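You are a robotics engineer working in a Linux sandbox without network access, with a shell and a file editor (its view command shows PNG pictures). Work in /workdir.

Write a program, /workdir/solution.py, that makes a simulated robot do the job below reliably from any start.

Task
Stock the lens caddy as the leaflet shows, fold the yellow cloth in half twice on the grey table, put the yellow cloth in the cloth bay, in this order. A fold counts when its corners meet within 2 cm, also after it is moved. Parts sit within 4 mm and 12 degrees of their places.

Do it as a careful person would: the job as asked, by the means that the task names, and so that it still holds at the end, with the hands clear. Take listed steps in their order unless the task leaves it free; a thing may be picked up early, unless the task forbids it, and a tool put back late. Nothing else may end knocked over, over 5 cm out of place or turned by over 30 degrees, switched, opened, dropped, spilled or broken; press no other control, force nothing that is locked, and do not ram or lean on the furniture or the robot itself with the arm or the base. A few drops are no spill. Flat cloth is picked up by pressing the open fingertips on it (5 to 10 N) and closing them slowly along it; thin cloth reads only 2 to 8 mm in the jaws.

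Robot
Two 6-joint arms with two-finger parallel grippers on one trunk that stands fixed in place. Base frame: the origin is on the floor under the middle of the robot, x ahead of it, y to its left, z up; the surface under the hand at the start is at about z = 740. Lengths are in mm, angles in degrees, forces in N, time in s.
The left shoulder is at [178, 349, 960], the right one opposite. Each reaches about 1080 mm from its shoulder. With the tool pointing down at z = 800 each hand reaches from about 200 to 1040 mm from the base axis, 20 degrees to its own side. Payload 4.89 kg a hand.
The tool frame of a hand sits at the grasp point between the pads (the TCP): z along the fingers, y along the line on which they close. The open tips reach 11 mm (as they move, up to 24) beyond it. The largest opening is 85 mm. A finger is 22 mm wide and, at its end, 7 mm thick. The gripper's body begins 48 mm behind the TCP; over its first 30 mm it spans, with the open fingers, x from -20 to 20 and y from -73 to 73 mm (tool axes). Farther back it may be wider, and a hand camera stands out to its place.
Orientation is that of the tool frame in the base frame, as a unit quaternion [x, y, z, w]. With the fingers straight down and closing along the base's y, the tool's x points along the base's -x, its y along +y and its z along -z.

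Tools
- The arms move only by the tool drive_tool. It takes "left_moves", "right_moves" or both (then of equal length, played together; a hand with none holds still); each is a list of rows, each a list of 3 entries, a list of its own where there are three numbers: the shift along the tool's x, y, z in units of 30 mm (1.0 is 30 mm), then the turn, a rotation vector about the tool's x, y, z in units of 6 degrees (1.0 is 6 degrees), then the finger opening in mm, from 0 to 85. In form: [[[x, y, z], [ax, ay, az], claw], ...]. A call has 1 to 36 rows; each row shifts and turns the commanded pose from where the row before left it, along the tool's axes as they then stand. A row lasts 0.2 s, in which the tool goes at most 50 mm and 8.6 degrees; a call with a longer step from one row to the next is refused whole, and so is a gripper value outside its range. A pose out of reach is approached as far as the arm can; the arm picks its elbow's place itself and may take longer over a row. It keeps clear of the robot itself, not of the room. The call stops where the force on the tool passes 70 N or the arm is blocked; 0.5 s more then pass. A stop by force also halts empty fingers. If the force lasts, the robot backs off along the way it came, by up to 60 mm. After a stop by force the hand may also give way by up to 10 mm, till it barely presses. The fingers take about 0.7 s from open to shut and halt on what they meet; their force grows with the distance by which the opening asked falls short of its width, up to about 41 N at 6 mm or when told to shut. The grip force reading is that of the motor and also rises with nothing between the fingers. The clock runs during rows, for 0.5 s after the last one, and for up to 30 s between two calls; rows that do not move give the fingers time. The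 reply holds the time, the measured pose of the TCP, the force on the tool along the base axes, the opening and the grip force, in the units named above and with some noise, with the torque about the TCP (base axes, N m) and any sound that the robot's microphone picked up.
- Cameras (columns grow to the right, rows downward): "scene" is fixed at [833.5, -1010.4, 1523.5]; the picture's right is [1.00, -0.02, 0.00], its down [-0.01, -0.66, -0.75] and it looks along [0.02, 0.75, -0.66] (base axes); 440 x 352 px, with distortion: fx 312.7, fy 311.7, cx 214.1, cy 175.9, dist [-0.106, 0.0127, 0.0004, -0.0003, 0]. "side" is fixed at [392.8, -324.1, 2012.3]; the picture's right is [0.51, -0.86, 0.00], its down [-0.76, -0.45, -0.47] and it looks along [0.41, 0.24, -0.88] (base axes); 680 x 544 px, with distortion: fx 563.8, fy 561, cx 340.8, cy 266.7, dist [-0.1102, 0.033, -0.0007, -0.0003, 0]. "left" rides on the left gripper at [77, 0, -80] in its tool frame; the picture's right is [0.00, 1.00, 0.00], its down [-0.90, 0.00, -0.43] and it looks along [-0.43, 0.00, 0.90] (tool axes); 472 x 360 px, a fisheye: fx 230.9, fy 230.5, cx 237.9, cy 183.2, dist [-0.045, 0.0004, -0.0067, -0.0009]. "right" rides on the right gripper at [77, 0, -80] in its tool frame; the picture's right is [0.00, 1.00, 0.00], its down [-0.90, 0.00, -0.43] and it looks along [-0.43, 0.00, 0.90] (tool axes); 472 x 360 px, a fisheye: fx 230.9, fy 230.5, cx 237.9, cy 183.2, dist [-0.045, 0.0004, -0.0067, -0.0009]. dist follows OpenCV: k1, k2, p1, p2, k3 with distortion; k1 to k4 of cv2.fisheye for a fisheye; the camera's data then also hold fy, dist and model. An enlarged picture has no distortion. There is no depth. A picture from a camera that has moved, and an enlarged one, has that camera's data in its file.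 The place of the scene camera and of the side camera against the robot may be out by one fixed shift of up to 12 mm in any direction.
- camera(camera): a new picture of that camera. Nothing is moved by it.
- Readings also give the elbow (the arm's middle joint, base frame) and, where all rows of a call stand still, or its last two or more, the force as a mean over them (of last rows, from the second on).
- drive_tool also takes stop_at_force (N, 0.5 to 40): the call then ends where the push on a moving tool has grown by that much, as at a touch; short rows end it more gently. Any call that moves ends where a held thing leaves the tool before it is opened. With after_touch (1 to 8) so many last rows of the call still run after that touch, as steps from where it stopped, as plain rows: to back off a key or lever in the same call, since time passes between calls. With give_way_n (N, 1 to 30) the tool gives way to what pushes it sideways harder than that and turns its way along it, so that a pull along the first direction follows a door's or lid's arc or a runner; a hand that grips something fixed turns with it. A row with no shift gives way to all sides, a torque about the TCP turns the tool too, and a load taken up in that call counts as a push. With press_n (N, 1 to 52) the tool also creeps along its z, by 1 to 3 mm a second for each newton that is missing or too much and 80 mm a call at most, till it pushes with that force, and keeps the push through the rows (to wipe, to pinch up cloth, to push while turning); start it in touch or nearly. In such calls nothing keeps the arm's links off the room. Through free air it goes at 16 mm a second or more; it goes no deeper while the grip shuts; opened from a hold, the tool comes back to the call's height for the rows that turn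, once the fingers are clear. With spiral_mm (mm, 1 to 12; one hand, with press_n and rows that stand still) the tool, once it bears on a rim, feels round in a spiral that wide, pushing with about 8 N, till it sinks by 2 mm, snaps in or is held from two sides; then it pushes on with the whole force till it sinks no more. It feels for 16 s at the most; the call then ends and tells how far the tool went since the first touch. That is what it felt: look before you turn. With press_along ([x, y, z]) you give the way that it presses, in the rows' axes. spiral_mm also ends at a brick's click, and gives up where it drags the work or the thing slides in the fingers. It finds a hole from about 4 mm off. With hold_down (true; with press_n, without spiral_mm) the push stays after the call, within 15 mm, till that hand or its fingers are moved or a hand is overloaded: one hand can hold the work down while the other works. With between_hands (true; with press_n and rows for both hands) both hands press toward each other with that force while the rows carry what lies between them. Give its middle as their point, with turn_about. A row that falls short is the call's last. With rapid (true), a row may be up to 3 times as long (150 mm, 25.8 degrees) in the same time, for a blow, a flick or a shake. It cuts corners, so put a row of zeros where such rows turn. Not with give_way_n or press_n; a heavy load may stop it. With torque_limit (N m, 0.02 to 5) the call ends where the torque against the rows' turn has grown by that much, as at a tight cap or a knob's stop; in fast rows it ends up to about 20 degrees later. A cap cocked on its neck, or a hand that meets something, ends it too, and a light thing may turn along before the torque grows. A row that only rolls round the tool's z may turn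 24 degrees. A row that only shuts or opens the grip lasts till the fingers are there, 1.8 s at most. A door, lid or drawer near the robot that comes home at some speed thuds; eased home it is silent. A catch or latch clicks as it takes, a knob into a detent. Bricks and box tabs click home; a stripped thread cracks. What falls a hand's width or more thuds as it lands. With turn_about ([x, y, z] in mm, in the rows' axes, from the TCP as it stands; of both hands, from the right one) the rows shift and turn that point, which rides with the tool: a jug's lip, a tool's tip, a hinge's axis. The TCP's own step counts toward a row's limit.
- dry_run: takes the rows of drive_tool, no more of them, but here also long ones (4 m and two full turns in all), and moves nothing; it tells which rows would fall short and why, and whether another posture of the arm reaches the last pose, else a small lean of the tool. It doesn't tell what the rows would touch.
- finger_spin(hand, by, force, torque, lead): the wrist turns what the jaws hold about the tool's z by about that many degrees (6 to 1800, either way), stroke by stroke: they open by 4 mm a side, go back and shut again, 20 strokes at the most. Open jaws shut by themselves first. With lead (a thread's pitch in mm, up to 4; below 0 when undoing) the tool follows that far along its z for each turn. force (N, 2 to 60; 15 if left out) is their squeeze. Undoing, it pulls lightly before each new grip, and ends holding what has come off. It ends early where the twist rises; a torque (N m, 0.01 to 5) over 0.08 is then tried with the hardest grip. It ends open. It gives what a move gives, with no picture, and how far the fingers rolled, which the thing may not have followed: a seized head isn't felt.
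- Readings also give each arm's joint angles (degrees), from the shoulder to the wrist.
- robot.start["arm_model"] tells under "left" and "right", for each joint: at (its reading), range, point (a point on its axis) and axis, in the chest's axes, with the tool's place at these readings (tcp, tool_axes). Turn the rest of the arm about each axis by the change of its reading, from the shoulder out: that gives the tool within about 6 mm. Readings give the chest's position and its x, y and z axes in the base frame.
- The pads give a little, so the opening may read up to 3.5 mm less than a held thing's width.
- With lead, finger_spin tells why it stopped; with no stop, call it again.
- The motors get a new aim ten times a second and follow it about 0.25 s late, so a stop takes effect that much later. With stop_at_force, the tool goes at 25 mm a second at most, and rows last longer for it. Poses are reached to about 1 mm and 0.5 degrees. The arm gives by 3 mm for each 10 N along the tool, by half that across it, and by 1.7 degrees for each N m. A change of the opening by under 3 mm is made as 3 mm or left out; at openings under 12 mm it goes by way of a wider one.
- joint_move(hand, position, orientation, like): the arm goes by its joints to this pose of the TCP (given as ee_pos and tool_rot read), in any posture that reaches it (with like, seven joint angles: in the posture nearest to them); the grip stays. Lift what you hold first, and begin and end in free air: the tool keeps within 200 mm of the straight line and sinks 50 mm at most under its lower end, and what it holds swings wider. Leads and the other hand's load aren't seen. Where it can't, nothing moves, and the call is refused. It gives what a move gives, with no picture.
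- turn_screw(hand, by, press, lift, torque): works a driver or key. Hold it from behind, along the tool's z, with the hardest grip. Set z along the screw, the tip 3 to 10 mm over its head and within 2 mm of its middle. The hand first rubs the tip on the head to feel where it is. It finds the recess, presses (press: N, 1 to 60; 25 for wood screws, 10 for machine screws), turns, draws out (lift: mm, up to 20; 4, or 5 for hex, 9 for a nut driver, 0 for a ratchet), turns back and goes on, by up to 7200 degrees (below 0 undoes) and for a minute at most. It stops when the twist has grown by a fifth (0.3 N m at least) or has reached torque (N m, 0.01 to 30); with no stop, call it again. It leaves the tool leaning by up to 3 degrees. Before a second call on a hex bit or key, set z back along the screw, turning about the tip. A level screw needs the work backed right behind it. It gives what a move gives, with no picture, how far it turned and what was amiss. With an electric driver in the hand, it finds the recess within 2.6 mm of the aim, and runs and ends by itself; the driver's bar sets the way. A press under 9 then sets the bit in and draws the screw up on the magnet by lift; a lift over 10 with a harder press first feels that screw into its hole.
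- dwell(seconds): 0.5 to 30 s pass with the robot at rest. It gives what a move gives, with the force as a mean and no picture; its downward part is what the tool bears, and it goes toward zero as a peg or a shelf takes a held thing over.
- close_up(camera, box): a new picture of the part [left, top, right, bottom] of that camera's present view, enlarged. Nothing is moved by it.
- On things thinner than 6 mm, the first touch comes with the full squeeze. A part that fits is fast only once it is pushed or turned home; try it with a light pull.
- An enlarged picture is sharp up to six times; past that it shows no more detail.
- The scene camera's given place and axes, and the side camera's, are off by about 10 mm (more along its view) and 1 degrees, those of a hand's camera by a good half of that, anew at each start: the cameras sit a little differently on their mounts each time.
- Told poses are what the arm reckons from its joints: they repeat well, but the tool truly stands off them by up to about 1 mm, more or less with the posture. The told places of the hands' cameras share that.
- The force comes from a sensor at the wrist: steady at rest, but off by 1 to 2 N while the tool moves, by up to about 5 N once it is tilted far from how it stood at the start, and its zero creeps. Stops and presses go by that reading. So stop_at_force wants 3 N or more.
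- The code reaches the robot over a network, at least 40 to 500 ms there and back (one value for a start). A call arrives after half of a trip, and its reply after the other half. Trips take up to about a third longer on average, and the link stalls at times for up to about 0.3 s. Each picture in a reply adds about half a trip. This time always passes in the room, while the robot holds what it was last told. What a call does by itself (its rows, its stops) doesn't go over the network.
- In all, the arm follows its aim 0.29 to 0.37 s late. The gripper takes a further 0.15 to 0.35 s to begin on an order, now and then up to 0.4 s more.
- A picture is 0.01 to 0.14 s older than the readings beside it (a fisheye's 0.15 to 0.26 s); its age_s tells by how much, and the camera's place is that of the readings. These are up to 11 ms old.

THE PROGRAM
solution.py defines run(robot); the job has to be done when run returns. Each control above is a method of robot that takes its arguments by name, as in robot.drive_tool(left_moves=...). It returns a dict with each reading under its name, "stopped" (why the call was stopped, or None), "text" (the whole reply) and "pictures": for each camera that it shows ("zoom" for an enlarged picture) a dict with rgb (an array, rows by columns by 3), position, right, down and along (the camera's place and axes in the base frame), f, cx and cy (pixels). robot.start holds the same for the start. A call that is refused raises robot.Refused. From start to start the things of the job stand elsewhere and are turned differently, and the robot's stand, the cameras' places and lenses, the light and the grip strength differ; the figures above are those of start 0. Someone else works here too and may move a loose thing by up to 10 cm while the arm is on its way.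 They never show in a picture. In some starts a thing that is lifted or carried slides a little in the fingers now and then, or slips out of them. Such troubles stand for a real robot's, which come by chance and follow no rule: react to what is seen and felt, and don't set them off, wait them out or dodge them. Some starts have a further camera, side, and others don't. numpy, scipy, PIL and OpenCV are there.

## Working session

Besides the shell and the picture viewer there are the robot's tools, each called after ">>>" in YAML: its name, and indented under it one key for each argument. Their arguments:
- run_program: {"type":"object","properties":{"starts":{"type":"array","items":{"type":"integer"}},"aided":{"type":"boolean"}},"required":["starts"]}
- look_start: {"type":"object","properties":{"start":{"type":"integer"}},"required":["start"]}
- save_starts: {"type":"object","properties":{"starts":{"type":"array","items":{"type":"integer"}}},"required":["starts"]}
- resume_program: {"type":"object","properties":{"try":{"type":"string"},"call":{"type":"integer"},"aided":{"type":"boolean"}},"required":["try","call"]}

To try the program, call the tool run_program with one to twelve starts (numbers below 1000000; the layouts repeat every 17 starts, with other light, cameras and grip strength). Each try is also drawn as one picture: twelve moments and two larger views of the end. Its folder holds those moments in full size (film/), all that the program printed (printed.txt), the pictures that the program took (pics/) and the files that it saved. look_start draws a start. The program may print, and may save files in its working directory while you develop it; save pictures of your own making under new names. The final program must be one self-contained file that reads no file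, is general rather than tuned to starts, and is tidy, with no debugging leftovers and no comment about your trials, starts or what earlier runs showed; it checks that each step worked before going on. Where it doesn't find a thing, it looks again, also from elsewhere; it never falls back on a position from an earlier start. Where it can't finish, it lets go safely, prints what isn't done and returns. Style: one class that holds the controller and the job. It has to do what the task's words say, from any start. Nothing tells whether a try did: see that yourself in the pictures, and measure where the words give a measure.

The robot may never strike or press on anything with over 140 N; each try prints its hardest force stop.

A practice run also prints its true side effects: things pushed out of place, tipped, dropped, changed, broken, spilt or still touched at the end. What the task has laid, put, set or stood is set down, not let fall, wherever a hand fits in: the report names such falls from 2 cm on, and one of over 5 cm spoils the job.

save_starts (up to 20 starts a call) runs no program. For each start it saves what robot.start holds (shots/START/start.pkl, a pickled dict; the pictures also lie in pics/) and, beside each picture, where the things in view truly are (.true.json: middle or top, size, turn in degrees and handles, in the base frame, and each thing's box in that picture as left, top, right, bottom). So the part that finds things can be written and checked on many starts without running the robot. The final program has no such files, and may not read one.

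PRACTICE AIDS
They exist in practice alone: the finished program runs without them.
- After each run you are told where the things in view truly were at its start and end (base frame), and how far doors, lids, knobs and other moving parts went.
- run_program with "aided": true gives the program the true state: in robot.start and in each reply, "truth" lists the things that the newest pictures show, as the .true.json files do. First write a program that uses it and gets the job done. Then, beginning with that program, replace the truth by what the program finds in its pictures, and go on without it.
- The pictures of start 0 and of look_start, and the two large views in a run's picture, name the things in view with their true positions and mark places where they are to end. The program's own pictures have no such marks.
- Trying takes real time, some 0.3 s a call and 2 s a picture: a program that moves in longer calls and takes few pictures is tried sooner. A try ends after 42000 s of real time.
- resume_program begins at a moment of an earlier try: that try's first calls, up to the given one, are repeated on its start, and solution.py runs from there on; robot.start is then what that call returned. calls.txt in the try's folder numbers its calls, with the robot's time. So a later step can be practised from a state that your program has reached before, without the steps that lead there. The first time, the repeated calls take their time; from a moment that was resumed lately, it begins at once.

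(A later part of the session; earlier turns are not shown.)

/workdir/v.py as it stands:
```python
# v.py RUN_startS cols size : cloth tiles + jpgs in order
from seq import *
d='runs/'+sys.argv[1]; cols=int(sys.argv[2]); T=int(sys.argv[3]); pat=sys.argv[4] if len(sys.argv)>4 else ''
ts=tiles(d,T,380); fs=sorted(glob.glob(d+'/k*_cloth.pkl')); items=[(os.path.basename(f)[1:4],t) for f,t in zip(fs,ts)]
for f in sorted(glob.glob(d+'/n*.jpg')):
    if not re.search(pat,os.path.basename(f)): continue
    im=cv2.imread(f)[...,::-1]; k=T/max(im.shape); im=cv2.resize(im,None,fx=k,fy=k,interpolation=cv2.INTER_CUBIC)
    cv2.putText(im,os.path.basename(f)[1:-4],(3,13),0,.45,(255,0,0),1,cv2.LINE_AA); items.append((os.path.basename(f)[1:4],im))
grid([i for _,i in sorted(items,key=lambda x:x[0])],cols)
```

>>> resume_program:
  try: "034_start1"
  call: 166
  aided: true

```text
start 1: the program ran to its end; ended at 508 s after 57 calls; force stops 0; side effects: none; picture: runs/035_start1/film.png
truly, at the start (base frame, mm): lens caddy middle [747.0, 116.0, 754.0], turned -105.0 degrees; spare lens middle [621.0, 337.0, 761.0], turned -152.0 degrees; air blower middle [508.0, 126.0, 789.0], turned -51.0 degrees; wipes tin middle [744.0, 332.0, 768.0], turned -39.0 degrees; lens fluid bottle middle [516.0, 258.0, 780.0], turned 106.0 degrees; swab tube middle [533.0, 204.0, 778.0], turned -127.0 degrees; lens brush middle [687.0, 280.0, 778.0], turned 57.0 degrees; inspection torch middle [868.0, 274.0, 777.0], turned -145.0 degrees; yellow cloth middle [609.0, -263.0, 754.0], its own corners [[617.0, -139.0, 742.0], [644.0, -228.0, 741.0], [660.0, -372.0, 741.0], [596.0, -252.0, 778.0]], 21% lying open; grey table top [699.0, -155.0, 740.0], turned -90.0 degrees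; cloth bay top [813.0, 98.0, 744.0], turned -105.0 degrees
truly, at the end (base frame, mm): lens caddy middle [747.0, 116.0, 754.0], turned -105.0 degrees; spare lens middle [621.0, 337.0, 761.0], turned -152.0 degrees; air blower middle [508.0, 126.0, 789.0], turned -51.0 degrees; wipes tin middle [744.0, 332.0, 768.0], turned -39.0 degrees; lens fluid bottle middle [516.0, 258.0, 780.0], turned 106.0 degrees; swab tube middle [533.0, 204.0, 778.0], turned -127.0 degrees; lens brush middle [687.0, 280.0, 778.0], turned 57.0 degrees; inspection torch middle [868.0, 274.0, 777.0], turned -145.0 degrees; yellow cloth middle [817.0, 87.0, 757.0], its own corners [[750.0, 52.0, 758.0], [765.0, 51.0, 761.0], [750.0, 44.0, 757.0], [778.0, 45.0, 757.0]], 19% lying open; grey table top [699.0, -155.0, 740.0], turned -90.0 degrees; cloth bay top [813.0, 98.0, 744.0], turned -105.0 degrees
```

```bash
cd /workdir; d=$(ls -d runs/*_start1 | tail -1); echo $d; cut -c1-200 $d/log.txt | grep -v " n0"; python3 v.py ${d#runs/} 5 360 'scene|side'
```

```text
runs/035_start1
    0  391.0 c0  cwd /workdir/runs/035_start1 True ['stopped', 'text', 'time_s', 'left_ee_pos', 'left_tool_rot', 'left_force', 'left_mean force', 'left_moment']
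    0  391.0 c0  LOADED /workdir/runs/034_start1/state_391.0.pkl
    8  392.8 c3  CL STATE 1 [[732, -244, 741], [731, -241, 742], [556, -78, 743], [550, -64, 743]] 770.00 0.47 sides [256.0,3.0,239.0,15.0] diag [242.0,253.0]
    8  392.8 c3  rect [679.8,-111.9] [44.5,44.5] [92.2,-92.2] 0.94
    8  392.8 c3  fold plan [np.float64(13.58944579665426), np.float64(13.136006824839708)] [644.0,-19.4,761.5,-132.0,8.0,0.0] [591.8,-77.3,762.2,48.0,16.0,0.0]
   84  410.9 c9  pinched left [665.0,-37.2,766.7,-131.5,7.8,-0.1] [21.0,-17.8,5.2] 2.50 right [612.1,-95.2,767.2,47.9,16.2,0.2] [20.3,-17.9,5.0] 2.90
  106  412.1 c10  lay plan 16.25 (array([529., -44., 754.]), np.float64(180.0), np.float64(68.10917880857733))
  106  412.1 c10  CL taken [[730, -243, 741], [730, -238, 742], [595, -112, 758], [594, -94, 741]] 780.00 0.37 sides [202.0,5.0,185.0,25.0] diag [189.0,198.0]
  217  418.8 c11  CL hang [[462, -111, 747], [459, -99, 744], [452, -109, 942], [447, -100, 918]] 963.00 0.08 sides [172.0,13.0,198.0,26.0] diag [195.0,174.0]
  217  418.8 c11  widths 2.20 2.90
  313  423.9 c15  CL look [[494, -108, 741], [500, -102, 741], [593, -108, 825], [589, -99, 801]] 847.00 0.21 sides [113.0,8.0,125.0,26.0] diag [130.0,107.0]
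  313  423.9 c15  free corners [515.3,-10.6] [496.4,-107.1] err [-15.3,-91.4,1.0] [-2.4,-0.9,1.0]
  319  423.9 c16  target [(array([516.1804502 , -60.86968279, 754.        ]), np.float64(168.93111757036502), np.float64(68.10917880857733))] planned (array([529., -44., 754.]), np.float64(180.0), np.
  381  428.1 c19  CL look [[455, -95, 741], [464, -91, 741], [496, -123, 769], [494, -113, 745]] 791.00 0.20 sides [43.0,10.0,53.0,26.0] diag [57.0,37.0]
  381  428.1 c19  free corners [499.7,-20.2] [457.7,-96.3] err [-35.7,-70.8,1.0] [-2.7,1.3,1.0]
  429  431.6 c21  CL placed [[426, -85, 735], [436, -81, 737], [456, -118, 753], [452, -95, 743]] 775.00 0.22 sides [29.0,11.0,45.0,25.0] diag [48.0,22.0]
  429  431.6 c21  tips [504.0,-33.2,750.4] [471.9,-92.4,750.5]
  447  432.8 c22  SAVED
  477  434.2 c23  stop stopped in row 2 (right hand): the force on the tool changed by as much as was asked; the commanded pose now l
  477  434.2 c23  CL touch [[427, -89, 736], [436, -82, 737], [456, -118, 749], [453, -93, 744]] 771.00 0.22 sides [27.0,11.0,43.0,26.0] diag [43.0,21.0]
  517  437.2 c25  released at [516.0,-35.5,771.8,-118.9,7.7,0.1] [478.9,-104.6,771.7,61.2,15.9,0.1]
  517  437.2 c25  CL opened [[434, -85, 735], [444, -81, 737], [453, -116, 752], [458, -96, 744]] 772.00 0.23 sides [28.0,11.0,39.0,22.0] diag [40.0,22.0]
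  546  448.5 c31  CL STATE 2 [[434, -85, 735], [444, -81, 737], [452, -115, 751], [458, -95, 744]] 773.00 0.23 sides [28.0,11.0,38.0,22.0] diag [38.0,21.0]
  551  450.9 c34  SAVED
  753  476.1 c40  pinched left [490.7,-83.3,767.1,8.1,-0.1,0.0] [0.4,-0.3,11.4] 5.80
  784  477.9 c41  CL taken [[443, -78, 782], [456, -77, 775], [447, -98, 798], [452, -92, 784]] 802.00 0.15 sides [17.0,15.0,32.0,16.0] diag [26.0,18.0]
  838  480.9 c42  CL lifted [[443, -78, 891], [456, -77, 885], [447, -98, 908], [452, -92, 894]] 912.00 0.12 sides [17.0,14.0,32.0,16.0] diag [27.0,18.0]
  838  480.9 c42  width 3.60
  847  480.9 c44  bay plans [(np.float64(5.603527674263196), np.float64(-59.675398935896084)), (np.float64(10.563138992403468), np.float64(-329.67539893589606)), (np.float64(3.3964723257368035), np.fl
  925  485.8 c45  CL over bay [[766, 84, 894], [777, 92, 888], [777, 69, 911], [781, 75, 897]] 916.00 0.13 sides [18.0,15.0,33.0,16.0] diag [25.0,20.0]
  986  489.2 c47  CL in bay [[746, 70, 782], [758, 77, 776], [757, 55, 799], [761, 61, 785]] 804.00 0.14 sides [18.0,15.0,32.0,16.0] diag [25.0,19.0]
 1008  490.7 c49  SAVED
 1030  492.1 c50  stop stopped in row 2 (left hand): the force on the tool changed by as much as was asked; the commanded pose now li
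 1030  492.1 c50  CL touch [[745, 70, 776], [757, 77, 771], [757, 54, 793], [761, 60, 779]] 798.00 0.15 sides [19.0,15.0,32.0,16.0] diag [26.0,19.0]
 1106  500.2 c52  released at [792.1,84.3,761.3,30.0,-0.1,-0.2]
 1106  500.2 c52  CL opened [[750, 51, 757], [765, 51, 761], [751, 44, 757], [779, 45, 757]] 784.00 0.19 sides [30.0,16.0,16.0,28.0] diag [7.0,16.0]
 1119  507.0 c55  CL END [[750, 52, 758], [765, 51, 761], [750, 44, 757], [778, 45, 757]] 784.00 0.19 sides [29.0,15.0,17.0,28.0] diag [8.0,15.0]
```

View /tmp/a.png

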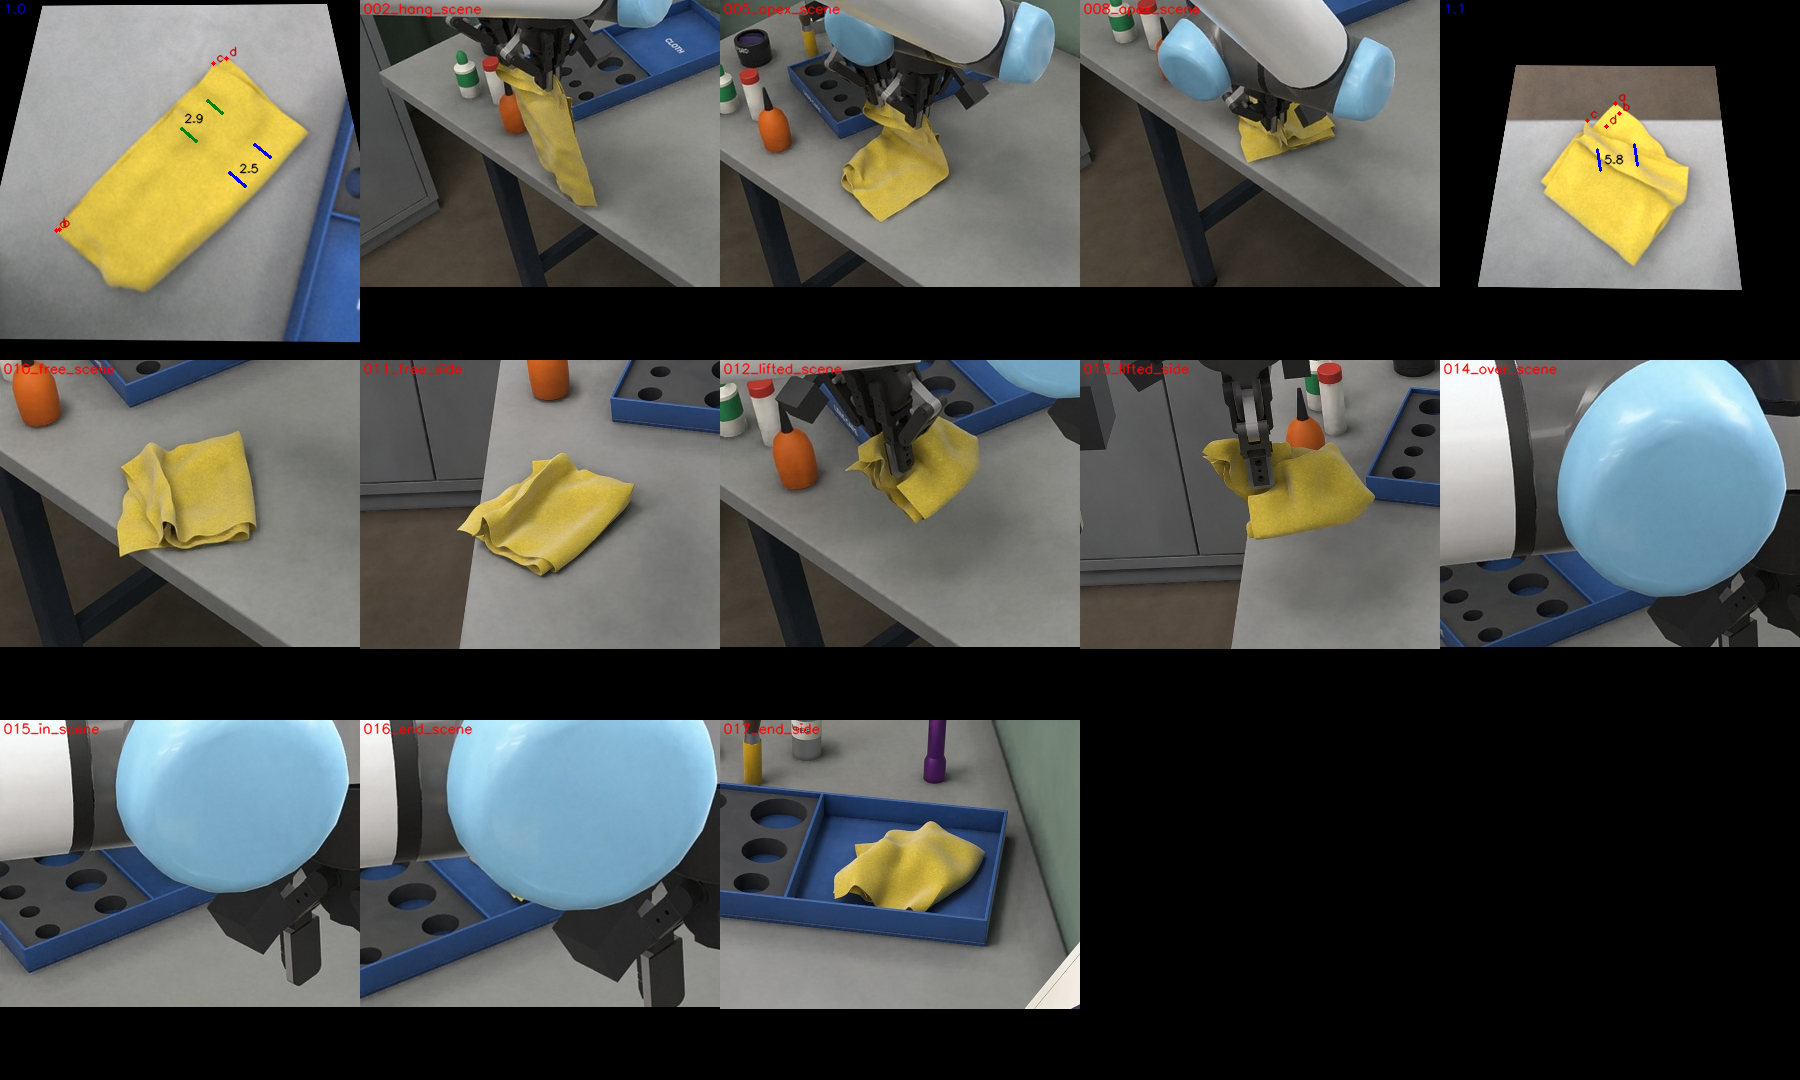

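```bash
cd /workdir && ls && wc -l src/*
```

```text
__pycache__
at.sh
b.sh
base.py
build.sh
cal0.py
cal1.py
cal2.py
cx.py
devlib.py
e0.py
e1.py
e2.py
e3.py
e4.py
e5.py
e6.py
e7.py
e8.py
e9.py
ed.py
ex.py
ex_stock.py
lg.sh
lib.py
mock.py
mont.py
mounts005.pkl
pics
runs
seq.py
shots
show.sh
solution.py
src
start0
t1.py
t10.py
t11.py
t12.py
t13.py
t2.py
t20.py
t3.py
t4.py
t5.py
t6.py
t7.py
t8.py
t9.py
v.py
   114 src/00_head.py
    27 src/05_init.py
   132 src/10_motion.py
    44 src/15_room.py
   241 src/20_camera.py
    30 src/25_table.py
    93 src/30_caddy.py
    63 src/40_shapes.py
   197 src/45_spot.py
   305 src/50_stock.py
    55 src/55_arms.py
   115 src/60_cloth_see.py
   202 src/65_cloth_hands.py
   163 src/70_fold.py
   182 src/dev.py
  1963 total
```

```bash
cd /workdir && cat src/00_head* src/05_init* src/10_motion* src/15_room*
```

```text
"""Stock the lens caddy, fold the yellow cloth twice and lay it in the cloth bay.

Lengths are in mm and angles in degrees. A hand's pose is the array
[x, y, z, yaw, pitch, roll] in the base frame: at zero angles the fingers point
down, close along y and have the camera behind them; pitch leans the fingers
ahead and roll leans them to the left. A body is a pair (origin, rotation).
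"""
from itertools import combinations, islice, product

import cv2
import numpy as np
from scipy import ndimage
from scipy.optimize import least_squares
from scipy.spatial.transform import Rotation

HANDS = ("left", "right")
WORKER = "left"
SIDE = {"left": 1.0, "right": -1.0}
OTHER = {"left": "right", "right": "left"}
UP = np.array([0.0, 0.0, 1.0])
AROUND = np.vstack([np.eye(3), -np.eye(3)])
FINGERS_DOWN = Rotation.from_quat([0, 1, 0, 0])
TABLE_Z = 740.0
TRAVEL_Z = 930.0
# A carried part's foot passes this high over the table: above the tallest part in its hole.
CARRY = 114.0
# Above this height the window's frame stands out over the table's back edge.
WINDOW_Z, WINDOW_FRAME = 1170.0, 40.0

# The hand's camera: its place and a line of sight that passes the fingers (tool frame).
CAMERA_PLACE = np.array([77.0, 0.0, -80.0])
SIGHT = np.array([-0.17, 0.0, 0.985])
# Yaw, distance, lean and side step of the views that tell how a camera sits on its mount.
CALIBRATION_VIEWS = ((0, 310, 0, 130), (0, 310, 0, -130), (-60, 300, -20, 0), (-125, 220, 0, 0),
                     (0, 215, 0, 0), (0, 330, 25, 0), (70, 300, -15, 0), (125, 220, 0, 0))

# The arm: tool to wrist, the wrist's two offsets, and the span of the two long links.
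WRIST_BACK, WRIST_ASIDE, WRIST_AHEAD, ARM_SPAN = 242.0, 134.0, 100.0, 817.0

# Balls (x, y, z in the tool frame, and radius) that fill a nearly shut hand and its camera.
HAND_BALLS = np.array([(0, y, z, radius) for z, aside, radius in ((8, 12, 16), (-20, 22, 22), (-55, 42, 26))
                       for y in (-aside, aside)]
                      + [(0, 0, -100, 46), (0, 0, -145, 46), (50, 0, -92, 26), (80, 0, -87, 32)], float)
ARM_GAP = 25.0
LEANS = [lean for lean in product(range(-48, 49, 8), repeat=2) if np.hypot(*lean) < 52]
# Both hands work best near this place.
WORKPLACE = np.array([450.0, 0.0, TABLE_Z])

# The caddy, in its own frame: x across it, y towards the cloth bay, z up from the table.
CADDY_HALF = np.array([91.0, 158.0])
CADDY_TOP, CADDY_FLOOR, FOAM_TOP = 27.5, 4.0, 22.0
FOAM_MIDDLE = np.array([0.0, -86.0, FOAM_TOP])
BAY_MIDDLE = np.array([0.0, 69.0, CADDY_FLOOR])
BAY_HALF = np.array([87.0, 85.0])

# The parts in the leaflet's order. hole: x, y and radius in the caddy's frame.
# profile: (height, radius, colour from there on) up the outline of the round part.
# hold: height of the fingertips over the part's foot, and the width that they meet.
PARTS = {
    "spare lens": dict(
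        hole=(-55.0, -54.0, 27.0), hold=(26.0, 52.0), mark=("dusky", 32.0),
        profile=[(0, 25, "black"), (2, 26, "black"), (40.5, 26, "black"), (42, 24.5, "brown"),
                 (42, 21, "black"), (38, 21, "any")]),
    "air blower": dict(
        hole=(10.0, -54.0, 21.0), hold=(29.5, 39.0), mark=("orange", 32.0),
        profile=[(0, 17.5, "orange"), (6, 19.5, "orange"), (41.5, 19.5, "orange"), (55, 15.5, "orange"),
                 (63.5, 6.2, "black"), (98, 2, "black")]),
    "wipes tin": dict(
        hole=(64.0, -54.0, 16.0), hold=(34.0, 31.0), mark=("speck", 40.0),
        profile=[(0, 15, "steel"), (23.5, 15, "white"), (44, 15, "steel"), (44, 15.5, "steel"),
                 (54, 15.5, "steel"), (56, 14.8, "steel")]),
    "lens fluid bottle": dict(
        hole=(-64.0, -124.0, 17.0), hold=(30.0, 32.0), mark=("green", 34.0),
        profile=[(0, 16, "white"), (20.5, 16, "green"), (47, 16, "white"), (51.5, 16, "white"),
                 (58.5, 7.5, "green"), (72, 7.5, "green"), (80, 3.5, "green")]),
    "swab tube": dict(
        hole=(-15.0, -124.0, 13.0), hold=(50.0, 26.0), mark=("red", 72.0),
        profile=[(0, 12, "white"), (63.5, 12, "red"), (63.5, 13, "red"), (75, 13, "red"), (76, 12, "red")]),
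    "lens brush": dict(
        hole=(27.0, -124.0, 10.0), hold=(28.0, 18.0), mark=("yellow", 22.0),
        profile=[(0, 9, "yellow"), (44, 9, "yellow"), (45, 7.5, "steel"), (57, 7.5, "brown"),
                 (68, 9.5, "brown"), (76, 7.5, "brown")]),
    "inspection torch": dict(
        hole=(68.0, -124.0, 12.0), hold=(44.0, 17.0), mark=("purple", 37.0),
        profile=[(0, 11, "purple"), (17.5, 11, "purple"), (26, 8.5, "purple"), (71, 8.5, "purple"),
                 (74, 7, "purple")]),
}
# How far the jaws shut past a part's width to hold it, and open past it to let it go.
SQUEEZE, RELEASE = 5.5, 8.0

# The cloth's side, and the opening with which the fingertips are set on it.
CLOTH, PINCH = 250.0, 35.0
# How far inside an edge it is pinched, how high the hands come in over it, and how far it is drawn along.
INSET, HOVER, DRAG = 14.0, 80.0, 45.0

# Grips on the corners of an edge. Their place, the ridge that they raise and the hand's slide
# are given back from the edge and along it. A scoop has one fingertip beside the cloth and takes every layer.
CORNER_PINCH = dict(opening=32.0, place=(16, 27), ridge=(1, 0), slide=(0, 1), release=True)
SCOOP = dict(opening=55.0, place=(38, 17), ridge=(0, 1), slide=(1, 0), release=False)

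# Hue range, least saturation and least brightness (the table's is 1) of each colour.
COLOURS = {
    "red": (-15, 12, 0.4, 0.3), "orange": (13, 33, 0.55, 0.35), "yellow": (36, 68, 0.36, 0.2),
    "green": (120, 165, 0.29, 0.25), "blue": (200, 236, 0.4, 0.15), "violet": (242, 268, 0.22, 0.05),
    "purple": (272, 320, 0.3, 0.15),
}


class Job:
    """The controller of both arms and the job that they do."""

    class Unfinished(Exception):
        """A step could not be done."""

    def __init__(self, robot):
        self.robot = robot
        self.now = robot.start
        chest = np.array(self.now["chest position"], float)
        self.shoulder = {hand: chest + self.now["arm_model"][hand]["point"][0] for hand in HANDS}
        self.opening = {hand: 85.0 for hand in HANDS}
        self.mount = {hand: np.zeros(6) for hand in HANDS}
        self.skews = {hand: [] for hand in HANDS}
        self.grey = {hand: np.full(3, 150.0) for hand in HANDS}
        self.lens = {}
        for hand in HANDS:
            pose, picture = self.pose(hand), self.now["pictures"][hand]
            back = self.attitude(pose).inv()
            self.lens[hand] = {**picture, **{key: back.apply(picture[key]) for key in ("right", "down", "along")},
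                               "position": CAMERA_PLACE}
        self.table = None
        self.caddy = None
        self.parts = {}
        self.stocked = set()
        self.held = None
        self.in_hand = None
        self.heap = np.zeros((0, 3))
        self.clutter = np.zeros((0, 4))
        self.free = None
        self.pinched = {}
        self.facing = 0.0

    # ------------------------------------------------------------------ motion

    @staticmethod
    def attitude(pose):
        """The tool's rotation at a pose."""
        return Rotation.from_euler("ZYX", [pose[3], -pose[4], pose[5]], degrees=True) * FINGERS_DOWN

    @staticmethod
    def turn(angle):
        return Rotation.from_euler("z", angle, degrees=True)

    @staticmethod
    def heading(way):
        return np.degrees(np.arctan2(way[1], way[0]))

    @staticmethod
    def unit(way):
        return way / np.maximum(np.linalg.norm(way, axis=-1, keepdims=True), 1e-9)

    @staticmethod
    def wrap(angle, around=0.0):
        return (angle - around + 180.0) % 360.0 - 180.0 + around

    def bearing(self, hand, wrist):
        """The heading of the arm's plane when its wrist is at that point."""
        out = wrist[:2] - self.shoulder[hand][:2]
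        aside = np.arcsin(min(1.0, WRIST_ASIDE / np.linalg.norm(out)))
        return self.heading(out) + SIDE[hand] * np.degrees(aside)

    def pose(self, hand):
        """The measured pose of a hand."""
        return self.pose_of(hand, self.now[hand + "_ee_pos"], Rotation.from_quat(self.now[hand + "_tool_rot"]))

    def pose_of(self, hand, place, rotation):
        yaw, pitch, roll = (rotation * FINGERS_DOWN.inv()).as_euler("ZYX", degrees=True)
        return np.r_[place, self.wrap(yaw, self.bearing(hand, np.asarray(place, float))), -pitch, roll]

    def spare_reach(self, hand, pose):
        """How much farther the arm could stretch at this pose; below zero it can't take it."""
        along = self.attitude(pose).apply(UP)
        wrist = pose[:3] - WRIST_BACK * along
        bearing = self.bearing(hand, wrist)
        if abs(pose[3] - bearing) > 155:
            return -100.0
        aside = self.turn(bearing).apply([0.0, 1.0, 0.0])
        link = wrist - WRIST_AHEAD * self.unit(np.cross(along, aside)) - self.shoulder[hand]
        span = np.linalg.norm(link - (link @ aside) * aside)
        return min(ARM_SPAN - 10 - span, span - 220)

    def drive(self, rows, **options):
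        """Plays rows for one or both hands; returns why they were stopped, or None."""
        for first in range(0, len(next(iter(rows.values()))), 36):
            moves = {hand + "_moves": rows[hand][first:first + 36] for hand in rows}
            self.now = self.robot.drive_tool(**moves, **options)
            if self.now["stopped"]:
                self.note("stop", self.now["stopped"][:110])
                return self.now["stopped"]
        return None

    def still(self, hand, count):
        return [[[0, 0, 0], [0, 0, 0], float(self.opening[hand])]] * count

    def move(self, ways, step=45.0, rest=0, **options):
        """Takes the hands together through their lists of poses, by step mm a row at most."""
        at = {hand: self.pose(hand) for hand in ways}
        rows = {hand: [] for hand in ways}
        for goals in zip(*ways.values()):
            legs = [np.asarray(goal, float) - at[hand] for hand, goal in zip(ways, goals)]
            count = max(1, *(int(np.ceil(max(np.linalg.norm(leg[:3]) / step, np.abs(leg[3:]).sum() / 8)))
                             for leg in legs))
            for hand, leg in zip(ways, legs):
                for _ in range(count):
                    back = self.attitude(at[hand]).inv()
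                    at[hand] = at[hand] + leg / count
                    swing = (back * self.attitude(at[hand])).as_rotvec(degrees=True)
                    rows[hand].append([(back.apply(leg[:3] / count) / 30).tolist(),
                                       (swing / 6).tolist(), float(self.opening[hand])])
        return self.drive({hand: rows[hand] + self.still(hand, rest) for hand in ways}, **options)

    def go(self, hand, *poses, **options):
        return self.move({hand: poses}, **options)

    def settle(self, hand, pose):
        """Takes up what a move has left between the hand and its goal."""
        for _ in range(3):
            miss = np.abs(self.pose(hand) - pose)
            if miss[:3].max() < 0.3 and miss[3:].max() < 0.3:
                break
            self.go(hand, pose, step=10.0)

    def travel(self, hand, pose, height=TRAVEL_Z, **options):
        """Goes up, across above everything on the table and round the other arm, and down to the pose."""
        here, other = self.pose(hand), self.limbs(OTHER[hand], self.pose(OTHER[hand]))
        ends = np.array([here, pose], float)
        ends[:, 2] = np.maximum(ends[:, 2], height)
        close = np.linalg.norm(ends[:, :2] - other[0, :2], axis=1) < 400
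        ways = []
        for back, aside in sorted(product(range(0, 200, 20), (0, 120, 240)), key=sum):
            way = list(ends - [back, 0, 0, 0, 0, 0])
            if aside:
                way = [way[0], *(way + np.outer(close, [0, SIDE[hand] * aside, 0, 0, 0, 0])), way[1]]
            passed = np.vstack([np.linspace(*leg, 12) for leg in zip(way, way[1:])])
            if all(self.fits(hand, between, -8) for between in passed):
                gap = min(self.apart(self.limbs(hand, between), other) for between in passed)
                ways.append((gap, back, way))
                if gap > ARM_GAP:
                    break
        _, back, way = max(ways, key=lambda way: way[0], default=(0, 180, list(ends - [180, 0, 0, 0, 0, 0])))
        if back:
            way = [self.raised(here, min(70, ends[0, 2] - here[2])), *way]
        stopped = self.go(hand, *way, pose, **options)
        if stopped:
            self.go(hand, self.raised(self.pose(hand), 60))
        return stopped

    @staticmethod
    def raised(pose, by):
        return pose + np.array([0, 0, by, 0, 0, 0.0])

    def jaws(self, openings, rows=2):
        self.opening.update(openings)
        self.drive({hand: self.still(hand, rows) for hand in openings})

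    def width(self, hand):
        return self.now[hand + "_gripper_width"]

    def park(self, hand):
        """Draws a hand back to its own side, out of the other's way and view."""
        pose = np.array([430.0, SIDE[hand] * 480, 1080.0, 0, 0, 0])
        if np.abs(self.pose(hand) - pose).max() > 5:
            self.travel(hand, pose)

    # ------------------------------------------------------ room round the hand

    @staticmethod
    def tip_length(opening):
        """How far the fingertips reach beyond the tool point at this opening."""
        return np.interp(opening, [0, 20, 35, 50, 65, 85], [24.3, 23.8, 22.7, 20.7, 17.5, 11.0])

    def hand_boxes(self, opening):
        """Fingers (eight boxes), palm, body and camera as low and high corners in the tool frame."""
        tip, pad = self.tip_length(opening), opening / 2
        finger = [((-11, pad, tip - 18), (11, pad + 8, tip)),
                  ((-13, pad, tip - 36), (13, pad + 15, tip - 18)),
                  ((-18, pad, tip - 50), (18, pad + 24, tip - 36)),
                  ((-20, max(pad - 10, 0), -78), (20, max(pad + 31, 62), tip - 50))]
        mirrored = [((a[0], -b[1], a[2]), (b[0], -a[1], b[2])) for a, b in finger]
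        body = [((-20, -40, -78), (20, 40, -48)), ((-42, -50, -200), (42, 50, -78)),
                ((42, -25, -112), (102, 25, -62))]
        return np.array(finger + mirrored + body, float)

    def corners(self, pose, opening):
        """The corners of the hand's boxes in the base frame."""
        boxes = self.hand_boxes(opening)
        picks = np.indices((2, 2, 2)).reshape(3, -1).T
        return pose[:3] + self.attitude(pose).apply(boxes[:, picks, [0, 1, 2]].reshape(-1, 3))

    def fits(self, hand, pose, margin=0.0, opening=None):
        """Whether the arm can take the pose and stay this far off the wall behind the table."""
        if self.spare_reach(hand, pose) < min(margin, 0):
            return False
        if self.table is None:
            return True
        wrist = pose[:3] - WRIST_BACK * self.attitude(pose).apply(UP)
        points = np.vstack([self.corners(pose, opening or self.opening[hand]), wrist + [70, 0, 60]])
        frame = np.where(points[:, 2] > WINDOW_Z, WINDOW_FRAME, 0.0)
        return (points[:, 0] + frame).max() < self.table[1][0] - margin

    def gap(self, pose, opening, points):
        """The least distance from the hand to any of these points."""
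        local = self.attitude(pose).inv().apply(points - pose[:3])
        local = local[np.linalg.norm(local, axis=1) < 230][:, None]
        boxes = self.hand_boxes(opening)
        outside = np.maximum(np.maximum(boxes[:, 0] - local, local - boxes[:, 1]), 0)
        return np.linalg.norm(outside, axis=-1).min(initial=100.0)
```

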